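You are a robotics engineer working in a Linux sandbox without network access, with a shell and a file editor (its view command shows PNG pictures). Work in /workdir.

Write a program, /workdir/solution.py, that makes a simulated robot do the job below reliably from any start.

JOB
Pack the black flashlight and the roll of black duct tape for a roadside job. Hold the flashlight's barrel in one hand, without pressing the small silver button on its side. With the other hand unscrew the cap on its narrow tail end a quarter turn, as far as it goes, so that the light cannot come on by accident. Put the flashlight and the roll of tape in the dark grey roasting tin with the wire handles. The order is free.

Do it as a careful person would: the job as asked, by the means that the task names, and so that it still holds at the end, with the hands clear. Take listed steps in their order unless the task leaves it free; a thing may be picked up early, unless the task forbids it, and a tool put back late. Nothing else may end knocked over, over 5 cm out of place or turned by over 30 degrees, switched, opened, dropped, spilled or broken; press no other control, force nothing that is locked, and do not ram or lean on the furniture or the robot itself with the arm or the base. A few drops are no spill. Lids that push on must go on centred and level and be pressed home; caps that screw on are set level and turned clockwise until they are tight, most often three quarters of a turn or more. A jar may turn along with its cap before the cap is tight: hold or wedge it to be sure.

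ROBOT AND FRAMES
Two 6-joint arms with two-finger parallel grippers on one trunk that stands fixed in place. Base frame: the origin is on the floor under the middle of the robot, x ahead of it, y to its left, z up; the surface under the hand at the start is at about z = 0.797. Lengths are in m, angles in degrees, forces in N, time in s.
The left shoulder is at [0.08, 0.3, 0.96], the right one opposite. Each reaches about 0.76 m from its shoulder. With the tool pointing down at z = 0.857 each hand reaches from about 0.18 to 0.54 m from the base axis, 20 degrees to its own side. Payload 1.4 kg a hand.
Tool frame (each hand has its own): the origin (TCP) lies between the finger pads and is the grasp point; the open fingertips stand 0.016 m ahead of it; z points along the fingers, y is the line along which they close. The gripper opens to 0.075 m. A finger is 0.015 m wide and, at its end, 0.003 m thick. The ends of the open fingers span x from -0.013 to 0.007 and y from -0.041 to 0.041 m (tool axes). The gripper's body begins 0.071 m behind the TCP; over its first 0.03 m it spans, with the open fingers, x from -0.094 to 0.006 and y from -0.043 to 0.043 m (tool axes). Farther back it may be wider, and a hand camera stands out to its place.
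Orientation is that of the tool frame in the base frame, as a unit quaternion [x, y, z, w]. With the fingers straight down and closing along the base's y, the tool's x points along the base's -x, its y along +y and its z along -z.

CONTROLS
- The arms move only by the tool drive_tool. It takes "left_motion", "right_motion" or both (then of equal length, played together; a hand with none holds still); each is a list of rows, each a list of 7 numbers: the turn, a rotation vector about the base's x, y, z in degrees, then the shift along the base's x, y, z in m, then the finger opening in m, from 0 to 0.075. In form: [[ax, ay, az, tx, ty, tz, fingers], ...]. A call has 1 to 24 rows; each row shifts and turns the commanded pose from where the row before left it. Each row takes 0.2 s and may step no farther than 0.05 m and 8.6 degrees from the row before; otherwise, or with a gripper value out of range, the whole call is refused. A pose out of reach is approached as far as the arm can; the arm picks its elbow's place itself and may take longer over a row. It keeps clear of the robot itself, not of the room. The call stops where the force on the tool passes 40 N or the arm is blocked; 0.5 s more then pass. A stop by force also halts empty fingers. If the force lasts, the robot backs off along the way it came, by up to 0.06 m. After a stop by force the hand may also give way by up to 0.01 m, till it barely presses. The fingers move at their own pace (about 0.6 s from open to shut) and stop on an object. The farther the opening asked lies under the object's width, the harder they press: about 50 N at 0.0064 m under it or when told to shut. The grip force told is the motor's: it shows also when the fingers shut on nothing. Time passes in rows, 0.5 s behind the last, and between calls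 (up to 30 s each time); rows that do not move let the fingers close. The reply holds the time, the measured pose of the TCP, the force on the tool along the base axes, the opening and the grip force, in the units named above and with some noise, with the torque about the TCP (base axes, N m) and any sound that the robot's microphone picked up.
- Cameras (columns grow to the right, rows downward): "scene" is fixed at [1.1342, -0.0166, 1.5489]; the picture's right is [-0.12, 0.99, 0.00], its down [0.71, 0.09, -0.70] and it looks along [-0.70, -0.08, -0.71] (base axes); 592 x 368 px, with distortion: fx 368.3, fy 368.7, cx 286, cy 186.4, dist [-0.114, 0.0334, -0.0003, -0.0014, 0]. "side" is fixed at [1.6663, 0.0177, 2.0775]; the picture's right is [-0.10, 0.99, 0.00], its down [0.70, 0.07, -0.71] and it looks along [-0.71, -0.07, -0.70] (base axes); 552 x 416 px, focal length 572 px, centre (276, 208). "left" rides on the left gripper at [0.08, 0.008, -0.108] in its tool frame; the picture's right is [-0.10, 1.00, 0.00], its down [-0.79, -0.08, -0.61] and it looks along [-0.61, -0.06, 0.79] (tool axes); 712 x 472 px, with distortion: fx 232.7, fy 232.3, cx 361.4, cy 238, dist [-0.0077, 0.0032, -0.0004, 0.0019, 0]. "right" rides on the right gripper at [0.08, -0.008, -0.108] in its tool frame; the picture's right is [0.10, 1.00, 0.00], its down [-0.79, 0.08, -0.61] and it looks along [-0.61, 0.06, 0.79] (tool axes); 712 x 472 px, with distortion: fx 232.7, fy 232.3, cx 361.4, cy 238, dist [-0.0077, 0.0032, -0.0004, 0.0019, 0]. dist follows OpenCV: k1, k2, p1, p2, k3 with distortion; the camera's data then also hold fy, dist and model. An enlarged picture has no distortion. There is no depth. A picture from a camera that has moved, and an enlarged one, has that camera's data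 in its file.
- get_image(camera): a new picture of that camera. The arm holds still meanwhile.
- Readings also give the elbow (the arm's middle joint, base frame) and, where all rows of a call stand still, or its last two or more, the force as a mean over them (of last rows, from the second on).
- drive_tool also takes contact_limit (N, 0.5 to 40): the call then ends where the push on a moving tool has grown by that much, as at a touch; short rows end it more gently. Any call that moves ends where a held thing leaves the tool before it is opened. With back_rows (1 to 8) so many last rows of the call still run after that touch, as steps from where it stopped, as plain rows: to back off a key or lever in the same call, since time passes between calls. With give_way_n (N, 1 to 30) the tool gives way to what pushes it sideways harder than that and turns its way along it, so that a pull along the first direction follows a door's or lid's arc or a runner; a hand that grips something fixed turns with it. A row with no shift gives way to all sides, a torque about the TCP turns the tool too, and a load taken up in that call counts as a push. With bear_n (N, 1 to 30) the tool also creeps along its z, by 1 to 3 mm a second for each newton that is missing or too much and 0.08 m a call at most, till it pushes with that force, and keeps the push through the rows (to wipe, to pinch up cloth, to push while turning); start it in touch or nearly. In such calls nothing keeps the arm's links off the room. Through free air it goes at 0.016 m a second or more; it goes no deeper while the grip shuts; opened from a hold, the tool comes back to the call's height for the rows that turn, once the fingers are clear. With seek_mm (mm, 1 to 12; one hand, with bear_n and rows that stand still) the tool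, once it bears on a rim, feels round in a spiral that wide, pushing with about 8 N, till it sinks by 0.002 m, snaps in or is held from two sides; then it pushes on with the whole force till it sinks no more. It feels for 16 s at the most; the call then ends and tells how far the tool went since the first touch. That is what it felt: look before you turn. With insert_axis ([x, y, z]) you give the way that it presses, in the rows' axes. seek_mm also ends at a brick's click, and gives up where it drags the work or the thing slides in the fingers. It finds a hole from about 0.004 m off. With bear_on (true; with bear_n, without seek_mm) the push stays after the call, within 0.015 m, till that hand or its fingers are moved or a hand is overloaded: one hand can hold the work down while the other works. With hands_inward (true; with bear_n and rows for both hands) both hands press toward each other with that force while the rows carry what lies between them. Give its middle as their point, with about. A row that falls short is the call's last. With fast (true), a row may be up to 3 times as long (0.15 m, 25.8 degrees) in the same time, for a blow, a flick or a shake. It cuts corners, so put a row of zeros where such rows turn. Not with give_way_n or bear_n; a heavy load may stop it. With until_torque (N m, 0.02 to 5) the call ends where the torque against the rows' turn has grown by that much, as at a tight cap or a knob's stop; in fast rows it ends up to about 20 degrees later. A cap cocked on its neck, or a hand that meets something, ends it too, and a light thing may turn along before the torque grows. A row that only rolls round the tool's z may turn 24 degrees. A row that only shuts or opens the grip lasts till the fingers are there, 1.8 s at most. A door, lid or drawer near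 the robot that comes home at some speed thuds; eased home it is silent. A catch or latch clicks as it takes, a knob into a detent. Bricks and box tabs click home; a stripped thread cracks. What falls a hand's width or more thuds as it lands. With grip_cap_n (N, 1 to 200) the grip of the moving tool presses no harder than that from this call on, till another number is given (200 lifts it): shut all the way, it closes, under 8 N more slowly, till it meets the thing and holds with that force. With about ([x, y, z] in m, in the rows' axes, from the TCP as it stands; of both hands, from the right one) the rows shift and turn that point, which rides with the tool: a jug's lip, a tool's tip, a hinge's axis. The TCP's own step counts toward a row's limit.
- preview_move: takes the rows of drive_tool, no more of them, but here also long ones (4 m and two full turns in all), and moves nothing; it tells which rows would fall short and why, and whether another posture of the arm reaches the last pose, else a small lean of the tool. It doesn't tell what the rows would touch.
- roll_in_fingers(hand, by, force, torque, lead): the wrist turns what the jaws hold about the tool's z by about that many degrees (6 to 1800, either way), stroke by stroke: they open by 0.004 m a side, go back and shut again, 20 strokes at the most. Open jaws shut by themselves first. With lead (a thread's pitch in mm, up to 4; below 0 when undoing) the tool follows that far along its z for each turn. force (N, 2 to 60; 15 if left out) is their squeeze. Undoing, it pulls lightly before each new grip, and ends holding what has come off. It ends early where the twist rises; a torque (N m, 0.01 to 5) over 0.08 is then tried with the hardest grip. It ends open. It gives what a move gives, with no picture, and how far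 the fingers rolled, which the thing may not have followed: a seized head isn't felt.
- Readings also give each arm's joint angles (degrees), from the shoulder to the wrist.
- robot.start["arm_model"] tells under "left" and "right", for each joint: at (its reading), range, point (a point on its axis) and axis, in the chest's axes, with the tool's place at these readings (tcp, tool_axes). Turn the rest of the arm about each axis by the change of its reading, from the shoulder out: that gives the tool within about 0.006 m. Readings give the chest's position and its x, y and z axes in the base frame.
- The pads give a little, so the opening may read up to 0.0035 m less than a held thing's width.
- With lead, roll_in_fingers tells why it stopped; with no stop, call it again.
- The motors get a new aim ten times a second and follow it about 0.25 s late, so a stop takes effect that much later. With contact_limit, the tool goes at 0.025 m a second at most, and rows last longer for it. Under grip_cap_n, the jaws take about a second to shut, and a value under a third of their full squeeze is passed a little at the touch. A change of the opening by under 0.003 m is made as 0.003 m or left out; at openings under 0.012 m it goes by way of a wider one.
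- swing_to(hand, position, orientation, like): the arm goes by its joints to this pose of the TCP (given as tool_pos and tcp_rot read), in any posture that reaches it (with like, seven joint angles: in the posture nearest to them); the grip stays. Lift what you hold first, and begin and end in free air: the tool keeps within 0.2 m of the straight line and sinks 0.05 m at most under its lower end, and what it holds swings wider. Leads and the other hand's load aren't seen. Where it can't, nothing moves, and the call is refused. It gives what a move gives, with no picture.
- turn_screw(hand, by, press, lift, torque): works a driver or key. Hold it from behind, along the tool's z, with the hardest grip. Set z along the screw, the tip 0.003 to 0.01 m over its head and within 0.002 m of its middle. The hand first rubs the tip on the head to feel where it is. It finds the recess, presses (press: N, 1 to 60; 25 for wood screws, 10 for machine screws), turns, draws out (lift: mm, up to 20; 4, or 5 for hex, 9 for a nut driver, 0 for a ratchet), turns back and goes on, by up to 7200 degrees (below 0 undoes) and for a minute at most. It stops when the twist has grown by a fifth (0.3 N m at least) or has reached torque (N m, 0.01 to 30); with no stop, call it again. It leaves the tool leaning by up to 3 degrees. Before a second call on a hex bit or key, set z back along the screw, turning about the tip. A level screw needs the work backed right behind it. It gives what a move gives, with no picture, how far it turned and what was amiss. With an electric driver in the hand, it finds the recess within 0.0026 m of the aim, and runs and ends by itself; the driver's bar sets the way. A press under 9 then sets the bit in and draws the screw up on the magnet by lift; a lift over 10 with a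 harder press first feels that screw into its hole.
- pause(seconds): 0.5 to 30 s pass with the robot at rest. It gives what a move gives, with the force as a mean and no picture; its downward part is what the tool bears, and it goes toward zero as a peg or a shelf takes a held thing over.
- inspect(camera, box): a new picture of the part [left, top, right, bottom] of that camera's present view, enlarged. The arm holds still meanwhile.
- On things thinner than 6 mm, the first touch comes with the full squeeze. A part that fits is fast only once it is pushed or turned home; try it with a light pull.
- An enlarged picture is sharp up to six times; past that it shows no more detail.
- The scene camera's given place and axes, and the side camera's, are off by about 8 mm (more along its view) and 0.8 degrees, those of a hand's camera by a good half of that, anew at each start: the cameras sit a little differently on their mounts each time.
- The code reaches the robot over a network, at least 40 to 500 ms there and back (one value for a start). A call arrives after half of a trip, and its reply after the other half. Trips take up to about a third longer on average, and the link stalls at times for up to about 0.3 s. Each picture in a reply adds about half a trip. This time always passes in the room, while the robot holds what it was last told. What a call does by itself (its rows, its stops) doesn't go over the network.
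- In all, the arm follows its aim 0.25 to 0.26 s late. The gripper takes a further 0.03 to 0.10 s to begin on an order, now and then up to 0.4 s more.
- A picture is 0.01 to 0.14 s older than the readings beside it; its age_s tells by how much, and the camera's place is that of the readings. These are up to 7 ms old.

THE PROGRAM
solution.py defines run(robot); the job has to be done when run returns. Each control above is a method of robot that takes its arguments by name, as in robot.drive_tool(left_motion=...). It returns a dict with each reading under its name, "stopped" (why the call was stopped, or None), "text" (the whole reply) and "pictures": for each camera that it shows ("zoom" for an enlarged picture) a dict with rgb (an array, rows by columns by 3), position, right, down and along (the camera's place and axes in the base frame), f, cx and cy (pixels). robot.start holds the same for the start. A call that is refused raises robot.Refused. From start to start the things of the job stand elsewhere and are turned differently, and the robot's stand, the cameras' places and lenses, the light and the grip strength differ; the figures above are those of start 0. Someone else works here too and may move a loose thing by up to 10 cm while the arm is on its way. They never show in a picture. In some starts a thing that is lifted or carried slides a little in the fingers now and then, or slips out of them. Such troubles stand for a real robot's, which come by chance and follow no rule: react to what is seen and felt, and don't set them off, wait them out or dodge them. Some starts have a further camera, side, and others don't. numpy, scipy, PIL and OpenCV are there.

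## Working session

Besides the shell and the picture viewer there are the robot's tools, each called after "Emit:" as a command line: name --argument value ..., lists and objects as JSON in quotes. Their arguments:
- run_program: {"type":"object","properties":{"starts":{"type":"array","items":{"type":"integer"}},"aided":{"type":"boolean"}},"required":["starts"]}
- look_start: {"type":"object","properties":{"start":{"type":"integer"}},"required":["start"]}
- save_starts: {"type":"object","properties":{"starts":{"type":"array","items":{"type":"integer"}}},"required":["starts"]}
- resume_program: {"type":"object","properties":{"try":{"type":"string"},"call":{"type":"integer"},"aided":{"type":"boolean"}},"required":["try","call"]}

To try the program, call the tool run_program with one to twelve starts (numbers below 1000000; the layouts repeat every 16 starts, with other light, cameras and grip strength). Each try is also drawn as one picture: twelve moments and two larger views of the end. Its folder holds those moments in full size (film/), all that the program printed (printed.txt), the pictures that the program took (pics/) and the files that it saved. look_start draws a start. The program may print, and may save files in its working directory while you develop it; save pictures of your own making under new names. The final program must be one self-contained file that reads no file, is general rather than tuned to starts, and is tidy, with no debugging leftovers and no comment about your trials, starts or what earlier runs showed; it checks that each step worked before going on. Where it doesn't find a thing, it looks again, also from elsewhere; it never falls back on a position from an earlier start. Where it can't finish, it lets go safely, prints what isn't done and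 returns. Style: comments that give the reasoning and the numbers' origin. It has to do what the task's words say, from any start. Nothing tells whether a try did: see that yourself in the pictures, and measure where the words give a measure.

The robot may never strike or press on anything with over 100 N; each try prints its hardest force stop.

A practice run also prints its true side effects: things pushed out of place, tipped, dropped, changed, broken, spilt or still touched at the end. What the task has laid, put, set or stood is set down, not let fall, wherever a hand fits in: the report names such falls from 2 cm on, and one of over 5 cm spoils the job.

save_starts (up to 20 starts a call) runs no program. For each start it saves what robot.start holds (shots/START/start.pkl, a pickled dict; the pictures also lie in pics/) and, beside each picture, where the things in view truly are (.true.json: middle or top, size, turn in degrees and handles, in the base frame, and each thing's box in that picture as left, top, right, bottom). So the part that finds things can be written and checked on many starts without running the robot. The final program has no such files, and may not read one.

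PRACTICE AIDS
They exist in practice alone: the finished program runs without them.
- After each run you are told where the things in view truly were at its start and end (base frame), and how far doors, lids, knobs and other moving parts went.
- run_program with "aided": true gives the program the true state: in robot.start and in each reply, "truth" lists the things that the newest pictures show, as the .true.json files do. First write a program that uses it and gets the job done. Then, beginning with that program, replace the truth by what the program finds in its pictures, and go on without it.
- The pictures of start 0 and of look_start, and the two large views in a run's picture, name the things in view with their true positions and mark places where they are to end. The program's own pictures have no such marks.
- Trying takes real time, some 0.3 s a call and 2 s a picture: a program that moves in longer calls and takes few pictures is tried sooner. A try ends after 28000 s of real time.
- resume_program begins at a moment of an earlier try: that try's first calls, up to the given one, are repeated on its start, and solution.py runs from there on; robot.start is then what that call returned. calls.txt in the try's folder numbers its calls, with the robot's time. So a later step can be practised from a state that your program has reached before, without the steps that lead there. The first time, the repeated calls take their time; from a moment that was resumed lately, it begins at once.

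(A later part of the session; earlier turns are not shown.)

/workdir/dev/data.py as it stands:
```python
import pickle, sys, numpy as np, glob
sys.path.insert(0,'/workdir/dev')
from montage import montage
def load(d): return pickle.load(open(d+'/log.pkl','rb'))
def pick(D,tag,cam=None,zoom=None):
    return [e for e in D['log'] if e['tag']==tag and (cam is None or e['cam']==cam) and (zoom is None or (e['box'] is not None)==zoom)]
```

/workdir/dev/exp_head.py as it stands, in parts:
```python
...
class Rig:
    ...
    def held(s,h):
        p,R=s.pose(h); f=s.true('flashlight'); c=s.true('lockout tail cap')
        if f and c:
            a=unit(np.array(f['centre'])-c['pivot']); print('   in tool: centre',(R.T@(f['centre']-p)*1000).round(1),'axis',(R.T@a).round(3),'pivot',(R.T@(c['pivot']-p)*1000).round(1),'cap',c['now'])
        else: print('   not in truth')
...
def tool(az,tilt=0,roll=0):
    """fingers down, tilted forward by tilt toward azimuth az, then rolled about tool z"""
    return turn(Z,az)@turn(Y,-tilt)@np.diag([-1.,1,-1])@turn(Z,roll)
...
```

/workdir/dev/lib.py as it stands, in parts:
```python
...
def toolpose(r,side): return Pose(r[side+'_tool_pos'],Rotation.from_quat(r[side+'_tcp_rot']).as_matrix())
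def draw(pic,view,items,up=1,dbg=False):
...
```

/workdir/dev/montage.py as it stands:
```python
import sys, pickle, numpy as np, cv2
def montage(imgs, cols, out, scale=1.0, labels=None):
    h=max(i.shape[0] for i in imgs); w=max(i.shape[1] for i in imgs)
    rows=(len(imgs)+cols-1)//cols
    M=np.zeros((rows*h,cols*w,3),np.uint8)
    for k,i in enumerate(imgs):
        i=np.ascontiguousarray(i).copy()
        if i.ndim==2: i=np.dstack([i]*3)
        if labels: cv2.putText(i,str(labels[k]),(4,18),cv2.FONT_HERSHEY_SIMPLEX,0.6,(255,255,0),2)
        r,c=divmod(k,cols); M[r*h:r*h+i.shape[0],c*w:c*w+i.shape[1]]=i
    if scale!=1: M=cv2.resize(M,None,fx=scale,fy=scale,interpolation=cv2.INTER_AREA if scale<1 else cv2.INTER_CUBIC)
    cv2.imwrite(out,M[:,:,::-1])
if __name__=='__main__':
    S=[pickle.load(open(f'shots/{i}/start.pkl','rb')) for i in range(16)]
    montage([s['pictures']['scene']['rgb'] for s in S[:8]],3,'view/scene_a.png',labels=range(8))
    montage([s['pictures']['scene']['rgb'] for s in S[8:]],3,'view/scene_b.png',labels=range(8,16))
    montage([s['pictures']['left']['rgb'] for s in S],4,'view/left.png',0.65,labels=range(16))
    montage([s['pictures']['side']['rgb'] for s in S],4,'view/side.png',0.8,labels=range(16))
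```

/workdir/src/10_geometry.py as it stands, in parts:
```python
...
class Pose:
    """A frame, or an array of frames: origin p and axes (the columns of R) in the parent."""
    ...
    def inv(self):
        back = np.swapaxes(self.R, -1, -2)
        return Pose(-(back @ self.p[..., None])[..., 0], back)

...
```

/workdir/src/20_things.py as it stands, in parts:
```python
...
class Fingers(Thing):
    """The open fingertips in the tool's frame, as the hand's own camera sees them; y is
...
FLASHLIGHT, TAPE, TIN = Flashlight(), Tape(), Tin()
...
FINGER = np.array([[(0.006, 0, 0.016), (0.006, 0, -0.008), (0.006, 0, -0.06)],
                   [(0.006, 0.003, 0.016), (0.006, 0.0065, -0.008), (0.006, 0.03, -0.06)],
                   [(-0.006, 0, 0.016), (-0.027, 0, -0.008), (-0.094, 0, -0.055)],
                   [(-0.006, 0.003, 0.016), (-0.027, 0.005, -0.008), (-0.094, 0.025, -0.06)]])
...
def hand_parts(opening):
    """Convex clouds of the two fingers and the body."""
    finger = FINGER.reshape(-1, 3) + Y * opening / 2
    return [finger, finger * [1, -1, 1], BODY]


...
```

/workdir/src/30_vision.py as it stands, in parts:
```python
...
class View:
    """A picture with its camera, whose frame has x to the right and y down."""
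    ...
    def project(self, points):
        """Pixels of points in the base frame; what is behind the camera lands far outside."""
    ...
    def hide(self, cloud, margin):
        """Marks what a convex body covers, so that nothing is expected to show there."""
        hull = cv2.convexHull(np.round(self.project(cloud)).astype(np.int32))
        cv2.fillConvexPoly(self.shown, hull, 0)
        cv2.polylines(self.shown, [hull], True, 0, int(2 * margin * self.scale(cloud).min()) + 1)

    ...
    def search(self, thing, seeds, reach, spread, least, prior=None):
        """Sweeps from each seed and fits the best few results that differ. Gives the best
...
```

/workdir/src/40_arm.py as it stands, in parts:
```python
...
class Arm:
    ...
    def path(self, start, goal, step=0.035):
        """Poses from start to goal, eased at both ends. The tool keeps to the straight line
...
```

```bash
cd /workdir/runs/010_start0 && awk '/== pack/{exit} {print}' log.txt | cut -c1-190 | head -120
```

```text
  #1 1s L 1x d[ 0  0 27] r[0 0 0] -> [394.7 301.3 907.5] q [ 0 26 90 66 90  0] F [ 0  1 -1] T [0.03, 0.0, -0.04] w 0.075 0   
  #2 4s L 10x d[-65 259  80] r[  6 -14  45] -> [333.3 557.7 994. ] q [-43  18  80  66  90   1] F [ 0 -3 -1] T [0.02, 0.02, -0.06] w 0.075 0   
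  #3 5s L 1x d[-3  2 -7] r[-1  1  1] -> [331.3 560.8 990.8] q [-44  18  80  66  90   2] F [-4 -4 -2] T [0.05, -0.01, -0.07] w 0.075 0   
  #4 6s R 1x d[ 0  0 29] r[0 0 0] -> [ 396.5 -302.4  905.9] q [ 0 26 89 65 90  0] F [ 1  0 -2] T [0.01, -0.03, 0.03] w 0.075 0   
  #5 9s R 10x d[ -66 -258   81] r[ -5 -14 -45] -> [ 332.5 -558.8  995.2] q [-44  18  80  66  90   1] F [-4  4 -3] T [-0.03, -0.04, 0.01] w 0.075 0   
  #6 10s R 1x d[-3 -1 -8] r[ 1  1 -1] -> [ 331.1 -561.7  990.8] q [-44  18  80  66  90   1] F [-1  2  1] T [0.06, 0.06, 0.04] w 0.075 0   
  find #7 tin q=0.88 2.9s p[ 474 -223  844] h76 true[ 485 -226  822] y76
  find #7 flashlight q=0.98 5.1s p[464 141 815] h-45 true[472 138 814]
  find #7 tape q=0.87 0.3s p[747 118 857] h-1 true[751 114 824]
  track #0 flashlight q=0.91 0.1s p[467 138 804] h-48 off[ 2.5 -3.3 -9.4] rot[ 0.1 -4.6 -2.4] true[472 138 814]
  track #0 tin q=0.59 0.1s p[ 484 -222  850] h76 off[10.   1.2  3. ] rot[-0.8  0.6  0. ] true[ 485 -226  822] y76
== unscrew #7
-- route flashlight 0.99 left pick direct None
== pick left flashlight  #7
  #8 24s L 16x d[ 117 -404  -77] r[  0  13 -91] -> [447.5 159.8 910.6] q [ 22  41  65  73  89 -22] F [-8  3 -3] T [-0.01, -0.06, 0.03] w 0.075 0   
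  #9 25s L 1x d[0 0 0] r[0 0 0] -> [447.5 159.4 910.3] q [ 22  41  64  73  89 -22] F [-4  3 -1] T [0.03, -0.01, 0.04] w 0.052 0 {'grip_cap_n': 200.0}  
  track #10 flashlight q=0.96 0.1s p[477 131 811] h-48 off[10.6 -7.3 -3.1] rot[ 0.3 -4.5 -2.5] true[472 138 814]
  #11 27s L 6x d[ 12  -9 -54] r[-3 -4 -3] -> [462.5 149.2 860. ] q [ 22  41  75  57  88 -26] F [1 0 2] T [0.04, 0.03, 0.03] w 0.052 0   
  #12 28s L 1x d[-2  1 -3] r[0 0 0] -> [459.5 149.8 855.4] q [ 22  41  76  56  87 -26] F [1 0 2] T [0.02, 0.05, 0.03] w 0.052 0   
  track #13 flashlight q=0.94 0.1s p[476 130 810] h-47 off[-1.6 -1.2 -0.5] rot[-0.  -1.6  0.4] true[472 138 814]
  #14 31s L 6x d[ -1  -1 -46] r[-1 -1  1] -> [459.4 147.5 815.8] q [ 22  43  83  47  87 -26] F [ 5 -1  5] T [0.07, 0.0, -0.05] w 0.0519 0   
  #15 32s L 1x d[-1  1 -5] r[0 0 0] -> [459.9 148.6 815.4] q [ 22  43  83  46  87 -25] F [ 2 -1  7] T [0.15, 0.03, -0.01] w 0.0519 0   
  #16 33s L 1x d[-2  0 -5] r[0 0 0] -> [459.6 148.1 815.1] q [ 22  42  84  46  87 -25] F [0 0 8] T [0.15, -0.01, -0.01] w 0.0519 0   
  #17 34s L 1x d[-1  1 -4] r[0 0 0] -> [459.8 149.2 814.7] q [ 22  42  84  45  87 -25] F [-4  0 10] T [0.23, -0.15, 0.04] w 0.0517 0   
  track #18 flashlight q=0.89 0.2s p[474 131 810] h-47 off[-1.4  1.1 -0.1] rot[0.  0.9 0.3] true[472 138 814]
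  #19 36s L 1x d[-3  1 -5] r[1 1 0] -> [459.6 148.7 814.5] q [ 22  42  84  46  87 -25] F [-2  0 11] T [0.17, -0.04, -0.05] w 0.0519 0   
  #20 37s L 1x d[-2  1 -4] r[1 1 0] -> [459.5 148.7 813.8] q [ 22  43  82  47  87 -25] F [-4  1 12] T [0.21, -0.11, 0.02] w 0.0519 0   
  #21 38s L 1x d[-2  1 -3] r[0 1 0] -> [459.5 148.6 813.6] q [ 22  43  82  47  87 -25] F [-2  0 12] T [0.2, -0.09, -0.02] w 0.0517 0   
  #22 39s L 1x d[-2  1 -3] r[0 0 0] -> [459.5 148.6 813.5] q [ 22  43  82  47  87 -25] F [ 2 -2 15] T [0.3, -0.07, -0.03] w 0.0517 0   
  #23 40s L 1x d[0 0 0] r[0 0 0] -> [465.6 152.8 813.2] q [ 22  44  82  46  89 -25] F [-3  2 14] T [-0.04, -0.2, -0.04] w 0.024 50 {'grip_cap_n': 200.0}  
  #24 42s L 6x d[ 0  0 50] r[0 0 0] -> [440.8 158.1 820.9] q [ 22  43  81  53  87 -25] F [-4  2 -3] T [0.04, -0.12, 0.01] w 0.024 50   
  track #25 flashlight q=0.97 0.1s p[454 140 804] h-49 off[ -1.3  -1.7 -12.3] rot[-0.  11.3 -1.1] true[456 149 818]
-- route flashlight 0.87 left held direct ('held', array([-24.5,   0.8,  13.6]), array([  2., -12.,   1.]))
  #26 45s L 4x d[ 0  0 61] r[0 0 0] -> [439.4 158.1 875.6] q [ 22  41  73  66  87 -25] F [ 2 -1 -3] T [0.03, -0.01, -0.04] w 0.024 50   
  #27 50s L 19x d[  3 -87  57] r[-27  46  99] -> [444.6  69.1 931.3] q [14 40 74 66 54 75] F [ 8 -2 -1] T [0.05, 0.02, -0.06] w 0.024 50   
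  #28 51s L 1x d[-2  2  2] r[-4  0  0] -> [442.5  70.  931.8] q [13 40 77 62 50 74] F [ 8 -1 -2] T [0.13, 0.07, 0.08] w 0.024 50   
  track #29 flashlight q=0.91 0.1s p[451  75 910] h52 off[0.  3.6 4.9] rot[ 0.  -1.8 -0.1] true[455  88 918]
  #30 56s R 18x d[ 37 532  67] r[ 50 -15  -5] -> [ 368.5  -34.3 1050.4] q [ 29  -5 110  35  75  99] F [-2 -2 -1] T [-0.09, 0.04, -0.02] w 0.075 0   
  #31 57s R 1x d[-1  4  6] r[0 0 0] -> [ 367.8  -28.  1059.3] q [ 30  -5 108  35  75  99] F [-2 -2 -3] T [0.05, -0.13, 0.04] w 0.075 0   
  #32 58s R 1x d[0 0 0] r[0 0 0] -> [ 367.5  -27.6 1059.4] q [ 30  -5 108  35  75  99] F [ 0 -1  0] T [-0.02, 0.0, 0.03] w 0.0499 0 {'grip_cap_n': 200.0}  
  track #33 flashlight q=0.93 0.2s p[451  97 936] h59 off[ 0.5 22.  25.9] rot[-0.  -5.9  3.9] true[455  88 918]
  #34 61s R 6x d[ 28  31 -22] r[5 1 3] -> [ 391.2    2.9 1036.9] q [ 30   4 108  26  70 100] F [-4 -3 -2] T [-0.07, 0.03, 0.01] w 0.0499 0   
  #35 62s R 1x d[3 1 0] r[1 0 0] -> [ 393.8    4.9 1037.8] q [ 30   4 108  25  68 100] F [-4 -2 -2] T [-0.06, 0.04, 0.02] w 0.0499 0   
  #36 63s R 1x d[ 1 -1  0] r[0 0 0] -> [ 394.8    4.5 1036.5] q [ 29   4 108  25  68 100] F [-5 -2 -3] T [-0.02, -0.03, -0.05] w 0.0499 0   
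  track #37 flashlight q=0.91 0.1s p[452  95 935] h61 off[ 0.5 -2.  -0.4] rot[ 0.  -1.4  0.9] true[455  88 918]
  #38 65s R 5x d[ 14  15 -23] r[1 0 1] -> [ 410.7   17.8 1016.2] q [ 30   9 108  19  68 101] F [-2 -2  1] T [-0.05, 0.02, -0.02] w 0.0499 0   
  #39 66s R 1x d[-1  1 -2] r[0 0 0] -> [ 410.4   18.3 1015.2] q [ 30  10 108  19  67 101] F [-2 -2  1] T [-0.04, 0.04, 0.0] w 0.0499 0   
  #40 67s R 1x d[-1  1 -2] r[0 0 0] -> [ 411.2   19.5 1015.7] q [ 30  10 108  18  67 101] F [-2 -1  2] T [-0.07, -0.03, 0.01] w 0.0499 0   
  #41 68s R 1x d[-2  0 -2] r[0 0 0] -> [ 409.1   20.1 1013.4] q [ 30  10 108  18  67 101] F [1 0 2] T [-0.03, -0.02, 0.03] w 0.0499 0   
  track #42 flashlight q=0.94 0.2s p[449  96 935] h61 off[-3.2  1.3 -0.8] rot[-0.  -0.1  0.2] true[455  89 918]
  #43 71s R 4x d[  7  18 -20] r[0 0 0] -> [412.5  36.2 989.3] q [ 32  14 108  14  68 102] F [-3 -2  1] T [-0.04, 0.04, 0.05] w 0.0499 0   
  #44 72s R 1x d[3 2 4] r[ 0 -1  0] -> [417.6  39.5 994.3] q [ 32  14 107  14  68 102] F [ 2 -1  1] T [-0.04, 0.03, 0.09] w 0.0499 0   
  #45 73s R 1x d[-1 -1  0] r[0 0 0] -> [417.6  39.4 994.3] q [ 32  14 107  14  68 102] F [1 0 0] T [0.02, 0.03, 0.05] w 0.0499 0   
  #46 74s R 1x d[-1 -1  0] r[0 0 0] -> [417.1  39.5 993.9] q [ 32  14 107  14  68 102] F [4 1 0] T [0.0, -0.08, 0.05] w 0.0499 0   
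  track #47 flashlight q=0.96 0.2s p[448  96 934] h61 off[-0.3 -0.4 -0.4] rot[ 0.   0.1 -0.1] true[455  89 918]
  #48 76s R 1x d[-1 -1  0] r[0 0 0] -> [416.3  38.4 992.6] q [ 32  14 107  14  68 102] F [4 2 1] T [0.02, 0.0, 0.02] w 0.0499 0   
  #49 78s R 1x d[0 0 0] r[0 0 0] -> [416.6  38.4 991.9] q [ 32  14 108  14  68 102] F [1 1 0] T [0.04, -0.01, -0.04] w 0.025 10 {'grip_cap_n': 15.0}  0.0
   cap 0.0 button -0.0
  #51 80s R 2x d[0 0 0] r[-4 -7  7] -> [415.7  38.3 993. ] q [ 32  15 106  15  69  93] F [ 0 -1  1] T [-0.02, 0.17, 0.0] w 0.0248 15   -0.0
   tz 0.10 roll -9.4
   cap -0.0 button -0.0
  #53 82s R 2x d[0 0 0] r[-4 -7  7] -> [416.7  37.6 992.9] q [ 32  15 104  16  69  84] F [-3 -1  0] T [0.12, 0.17, -0.14] w 0.0244 13   -0.0
   tz 0.25 roll -18.2
   cap -0.0 button -0.0
  #55 83s R 2x d[0 0 0] r[-4 -6  7] -> [417.7  36.8 993.1] q [ 32  16 101  18  69  74] F [-4 -2 -1] T [-0.03, 0.18, -0.1] w 0.0249 15   -0.0
   tz 0.17 roll -28.6
   cap -0.0 button -0.0
  #57 85s R 2x d[0 0 0] r[-4 -6  7] -> [418.4  36.6 993.4] q [32 17 99 19 70 64] F [1 0 1] T [0.0, 0.18, -0.08] w 0.0246 13   -0.0
   tz 0.17 roll -38.5
   cap -0.0 button -0.0
  #59 87s R 2x d[0 0 0] r[-4 -6  7] -> [418.8  36.7 993.8] q [33 18 97 21 70 55] F [-1  0  0] T [0.04, 0.23, -0.14] w 0.0244 13   -0.0
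   tz 0.26 roll -48.0
   cap -0.0 button -0.0
  #61 88s R 2x d[0 0 0] r[-4 -6  7] -> [418.1  37.5 993.6] q [33 18 95 22 70 45] F [-1 -1 -2] T [0.03, 0.17, -0.13] w 0.0249 15   -0.0
   tz 0.21 roll -58.4
   cap -0.0 button -0.0
  #63 90s R 1x d[0 0 0] r[0 0 0] -> [415.8  36.2 991.3] q [34 18 95 22 71 44] F [-2 -1 -1] T [0.11, -0.03, -0.04] w 0.0449 0 {'grip_cap_n': 200.0}  -0.0
   cap -0.0 button -0.0
  track #65 flashlight q=0.71 0.1s p[447  66 915] h39 off[-3.1 -8.6  2.2] rot[ 0. 11. -2.] true[455  87 920]
  #66 94s R 11x d[0 2 2] r[ 22  38 -39] -> [414.9  41.  989.2] q [ 32  15 106  15  69 102] F [7 4 0] T [-0.03, 0.09, 0.06] w 0.0449 0   -0.0
  track #67 flashlight q=0.95 0.2s p[450  93 937] h60 off[ 1.2 -2.7  2.3] rot[ 0.   0.4 -0.9] true[455  87 920]
  #68 96s R 1x d[ 1 -5  7] r[ 0 -1 -2] -> [416.5  37.8 997.2] q [ 32  14 107  15  70 102] F [4 3 0] T [-0.02, 0.02, 0.12] w 0.0449 0   -0.0
  #69 97s R 1x d[ 0 -1 -1] r[0 0 0] -> [415.8  35.8 995.7] q [ 32  13 108  15  70 102] F [2 2 0] T [-0.06, 0.07, 0.06] w 0.0449 0   -0.0
  #70 99s R 1x d[0 0 0] r[0 0 0] -> [416.8  34.9 995.5] q [ 32  13 108  14  70 102] F [1 1 0] T [-0.03, 0.01, -0.03] w 0.0249 13 {'grip_cap_n': 15.0}  0.0
   cap 0.0 button -0.0
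  #72 101s R 2x d[0 0 0] r[-4 -6  7] -> [415.4  34.  996.8] q [ 32  14 106  15  70  93] F [-6 -4 -3] T [0.1, 0.0, -0.02] w 0.0248 13   -0.0
   tz 0.05 roll -9.2
   cap -0.0 button -0.0
  #74 103s R 2x d[0 0 0] r[-4 -6  7] -> [415.6  33.5 997.3] q [ 32  14 104  17  70  84] F [-3  0 -1] T [0.04, 0.15, -0.16] w 0.0246 12   -0.0
   tz 0.22 roll -18.3
   cap -0.0 button -0.0
  #76 104s R 2x d[0 0 0] r[-4 -6  7] -> [417.   32.5 997.3] q [ 32  15 102  18  70  74] F [-6 -3 -3] T [0.01, 0.1, -0.17] w 0.0249 13   -0.0
   tz 0.18 roll -28.6
   cap -0.0 button -0.0
  #78 106s R 2x d[0 0 0] r[-4 -6  7] -> [417.3  31.9 997.8] q [ 32  16 100  19  70  64] F [-6 -3 -4] T [0.03, 0.04, -0.11] w 0.0246 12   -0.0
   tz 0.11 roll -38.9
   cap -0.0 button -0.0
  #80 108s R 2x d[0 0 0] r[-4 -6  7] -> [417.7  32.7 998.4] q [32 16 98 20 70 55] F [-5 -3 -2] T [0.05, 0.12, -0.07] w 0.0244 11   -0.0
   tz 0.14 roll -48.2
   cap -0.0 button -0.0
  #82 110s R 2x d[0 0 0] r[-4 -6  7] -> [418.4  33.  999.1] q [33 16 96 21 71 45] F [-1 -2 -3] T [-0.06, 0.2, -0.12] w 0.0248 13   -0.0
   tz 0.18 roll -58.5
   cap -0.0 button -0.0
  #84 111s R 1x d[0 0 0] r[0 0 0] -> [416.9  32.  998.7] q [33 16 96 22 71 44] F [-3 -1 -2] T [0.04, 0.01, -0.05] w 0.0449 0 {'grip_cap_n': 200.0}  -0.0
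   cap -0.0 button -0.0
  track #86 flashlight q=0.71 0.1s p[444  64 912] h43 off[-0.6  0.5 -4.2] rot[-0.   0.2  2.7] true[452  85 922]
  #87 115s R 11x d[-1  4 -3] r[ 22  39 -39] -> [415.7  38.2 991.9] q [ 32  14 107  16  70 102] F [4 2 0] T [-0.06, 0.02, 0.03] w 0.0449 0   -0.0
  track #88 flashlight q=0.96 0.2s p[448  91 938] h59 off[-1.6 -2.1  2. ] rot[-0.   0.3 -0.3] true[453  85 922]
  #89 117s R 1x d[-2 -4  6] r[ 1  0 -1] -> [414.2  35.3 999.1] q [ 32  12 108  14  70 102] F [8 5 0] T [-0.02, 0.07, 0.07] w 0.0449 0   -0.0
  #90 120s R 1x d[0 0 0] r[0 0 0] -> [414.   35.6 998.2] q [ 32  12 108  14  70 103] F [1 2 0] T [0.01, 0.03, 0.05] w 0.0249 14 {'grip_cap_n': 15.0}  0.0
   cap 0.0 button -0.0
  #92 121s R 2x d[0 0 0] r[-4 -6  7] -> [413.4  33.9 999.2] q [ 32  13 107  15  70  93] F [-5 -2  0] T [0.12, 0.09, 0.03] w 0.0248 13   -0.0
   tz 0.08 roll -9.1
   cap -0.0 button -0.0
  #94 123s R 2x d[0 0 0] r[-4 -6  7] -> [ 413.5   33.2 1000. ] q [ 32  14 104  17  70  84] F [-4 -1 -3] T [0.11, 0.12, -0.16] w 0.0248 13   -0.0
   tz 0.23 roll -18.5
   cap -0.0 button -0.0
  #96 125s R 2x d[0 0 0] r[-4 -6  7] -> [ 413.6   33.  1000. ] q [ 32  14 102  18  70  74] F [-4 -2 -2] T [-0.01, 0.18, -0.1] w 0.0249 14   -0.0
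   tz 0.18 roll -28.6
   cap -0.0 button -0.0
```

View /workdir/runs/010_start0/film.png

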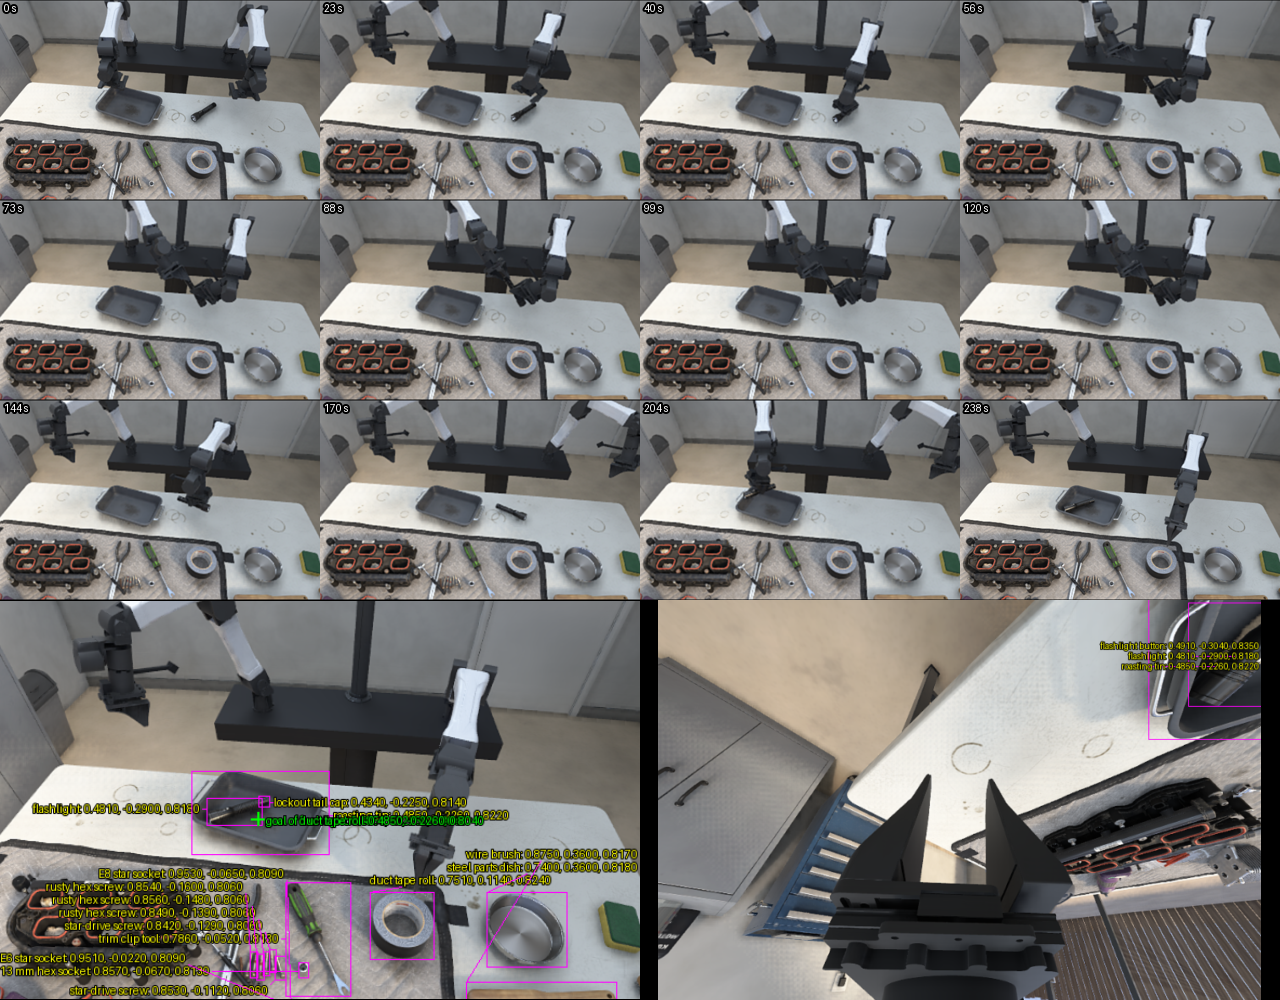

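```bash
cd /workdir && cat > dev/lk.py <<'E'
import sys,cv2,glob,numpy as np
# lk.py rundir cols crop(x0,y0,x1,y1|-) n n n ...
d=glob.glob('/workdir/runs/'+sys.argv[1]+'*')[0]; cols=int(sys.argv[2]); crop=None if sys.argv[3]=='-' else list(map(int,sys.argv[3].split(',')))
ims=[]
for n in sys.argv[4:]:
    im=cv2.imread('%s/looks/%03d.jpg'%(d,int(n)))
    if crop: im=im[crop[1]:crop[3],crop[0]:crop[2]].copy(); cv2.putText(im,n,(3,14),0,0.5,(0,255,255),1)
    w=1400//cols; ims.append(cv2.resize(im,(w,int(w*(im.shape[0]/im.shape[1] if crop else 472/712))),interpolation=cv2.INTER_AREA if im.shape[1]>w else cv2.INTER_CUBIC))
while len(ims)%cols: ims.append(ims[0]*0)
cv2.imwrite('/workdir/view/lk.png',np.vstack([np.hstack(ims[i:i+cols]) for i in range(0,len(ims),cols)]))
E
python3 dev/lk.py 010_start0 4 220,110,500,472 10 18 25 29 33 47 65 67; python3 - <<'E'
import sys; sys.path.insert(0,'/workdir/dev')
from data import *
D=load('/workdir/runs/010_start0'); 
for i in (0,4,10): 
    T=D['log'][i]['truth']; print(D['log'][i]['n'],T['lockout tail cap'],T['flashlight'],T['flashlight button'])
E
```

```text
7 {'name': 'lockout tail cap', 'centre': [0.416, 0.194, 0.81], 'moves': 'turns', 'axis': [0.71, -0.71, 0.05], 'pivot': [0.41, 0.2, 0.809], 'now': 0.0, 'shut_open': [0.0, 90.0]} {'name': 'flashlight', 'centre': [0.472, 0.138, 0.814], 'size': [0.037, 0.037, 0.136], 'yaw': 45.0, 'tilt': 87, 'foot_top_z': [0.792, 0.836]} {'name': 'flashlight button', 'centre': [0.485, 0.125, 0.831], 'moves': 'slides', 'axis': [0.04, -0.04, -1.0], 'now': -0.0, 'shut_open': [0.0, 0.002]}
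25 {'name': 'lockout tail cap', 'centre': [0.399, 0.205, 0.821], 'moves': 'turns', 'axis': [0.71, -0.71, -0.03], 'pivot': [0.393, 0.212, 0.821], 'now': 0.0, 'shut_open': [0.0, 90.0]} {'name': 'flashlight', 'centre': [0.456, 0.149, 0.818], 'size': [0.037, 0.037, 0.136], 'yaw': 45.0, 'tilt': 92, 'foot_top_z': [0.796, 0.84]} {'name': 'flashlight button', 'centre': [0.47, 0.136, 0.833], 'moves': 'slides', 'axis': [-0.07, -0.03, -1.0], 'now': -0.0, 'shut_open': [0.0, 0.002]}
50 {'name': 'lockout tail cap', 'centre': [0.425, 0.039, 0.975], 'moves': 'turns', 'axis': [0.36, 0.61, -0.7], 'pivot': [0.422, 0.034, 0.981], 'now': 0.0, 'shut_open': [0.0, 90.0]} {'name': 'flashlight', 'centre': [0.454, 0.089, 0.918], 'size': [0.037, 0.037, 0.136], 'yaw': 157.0, 'tilt': 135, 'foot_top_z': [0.855, 0.981]} {'name': 'flashlight button', 'centre': [0.464, 0.111, 0.917], 'moves': 'slides', 'axis': [-0.19, -0.69, -0.7], 'now': -0.0, 'shut_open': [0.0, 0.002]}
```

View /workdir/view/lk.png

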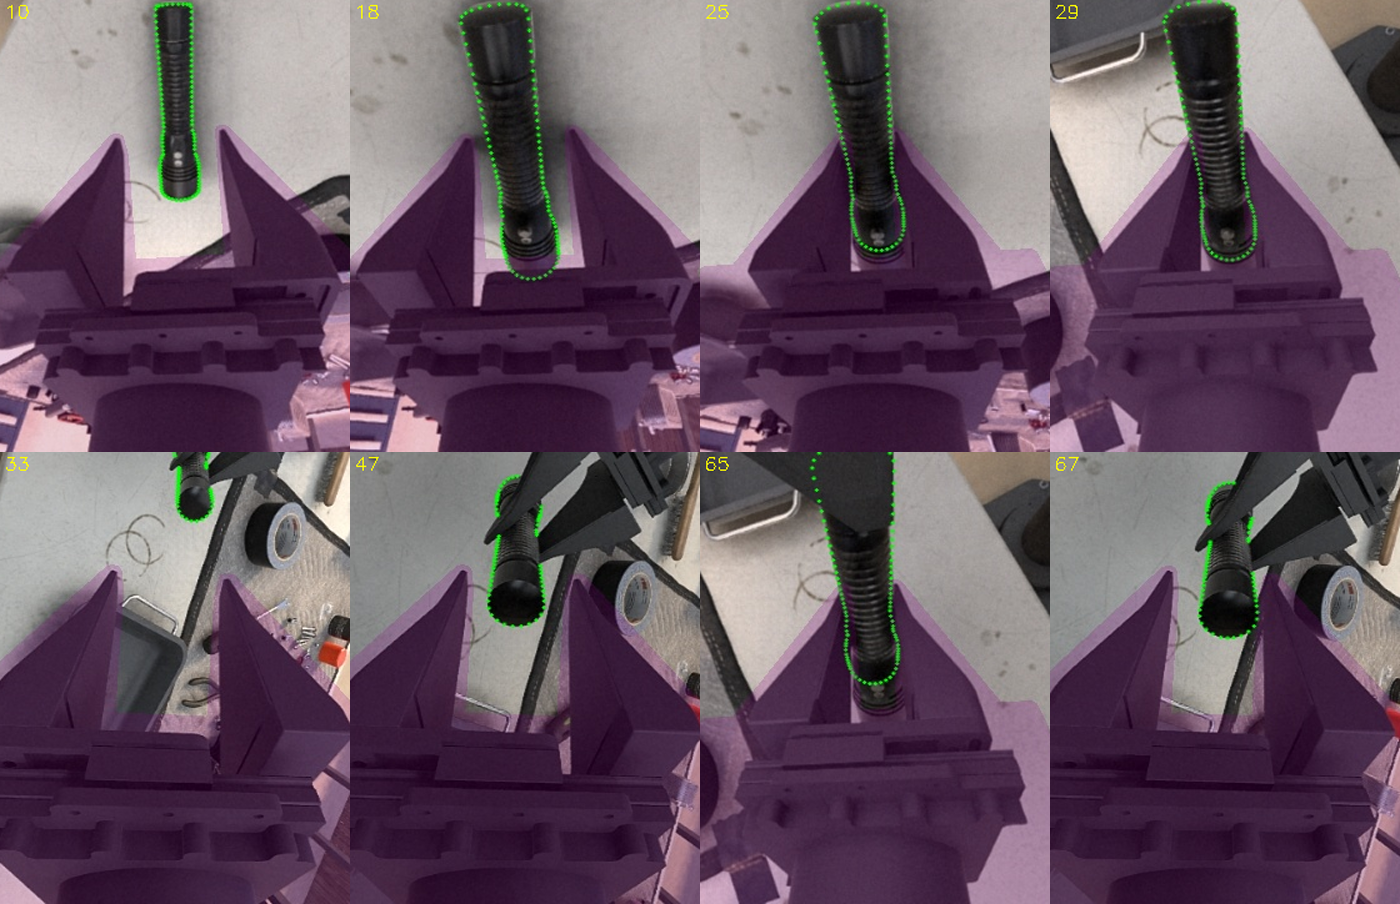

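```bash
cd /workdir && cat > dev/rl.py <<'E'
from lib import *
class Run:
    def __init__(s,name):
        s.D=load(glob.glob('/workdir/runs/'+name+'*')[0]); s.pics={e['n']:e for e in s.D['log']}
        st=s.D['start']; s.mount={}
        for side in('left','right'):
            v=View(st['pictures'][side]); t,q=v.search(Fingers(),[toolpose(st,side)],0.016,[0.006]*3+[0.6]*3,0.8); s.mount[side]=t.inv()@v.pose
    def view(s,n,hide=True):
        e=s.pics[n]; side=e['cam']; T=toolpose(e['read'],side); v=View(e['pic'],T@s.mount[side]); v.tool=T; v.w=e['read'][side+'_gripper_width']; v.pic=e['pic']; v.truth=e['truth']
        if hide: hide_hand(v,T,v.w)
        return v
    def fit(s,n,thing=None,k=0):
        f=[f for f in s.D['fits'] if f['n']==n and thing in(None,f['thing'])][k]; return Pose(*f['pose']),f['guess'] and Pose(*f['guess']),f
def hide_hand(v,T,w):
    for part in hand_parts(w): v.hide(T(part),0.002)
def lines(im,v,P,up,col):
    px=(v.project(P)+0.5)*up-0.5
    cv2.polylines(im,[np.round(px*8).astype(np.int32)],False,col,1,cv2.LINE_AA,3)
def gam(im,g=0.6): return (255*(im/255.)**g).astype(np.uint8)
E
cat > dev/t9.py <<'E'
from rl import *
R=Run('010_start0'); out=[]; up=4
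print(R.mount['left'].p,R.mount['right'].p)
for n in(18,25):
    v=R.view(n); F=R.fit(n)[0]; im=draw(dict(rgb=gam(v.pic['rgb'])),R.view(n,False),[(FLASHLIGHT,F,(0,255,0))],up)
    c=cv2.findContours(cv2.resize(1-v.shown,None,fx=up,fy=up,interpolation=cv2.INTER_NEAREST),cv2.RETR_LIST,cv2.CHAIN_APPROX_SIMPLE)[0]; cv2.drawContours(im,c,-1,(255,0,255),1)
    out.append(im[105*up:345*up,300*up:415*up])
v=R.view(47); F=R.fit(47)[0]; held=R.view(29).tool.inv()@R.fit(29)[0]; T=F@held.inv(); print(held.inv().p)
im=draw(dict(rgb=gam(v.pic['rgb'])),R.view(47,False),[(FLASHLIGHT,F,(0,255,0))],up)
for s in(1,-1):
    for e in FINGER: lines(im,v,T((e+Y*0.012)*[1,s,1]),up,(255,255,0))
out.append(im[45*up:285*up,305*up:425*up])
cv2.imwrite('view/a.png',np.hstack(out)[...,::-1])
E
python3 dev/t9.py
```

```text
[ 0.0856  0.0122 -0.1107] [ 0.0749 -0.0046 -0.1014]
[-0.0224  0.0004  0.0085]
```

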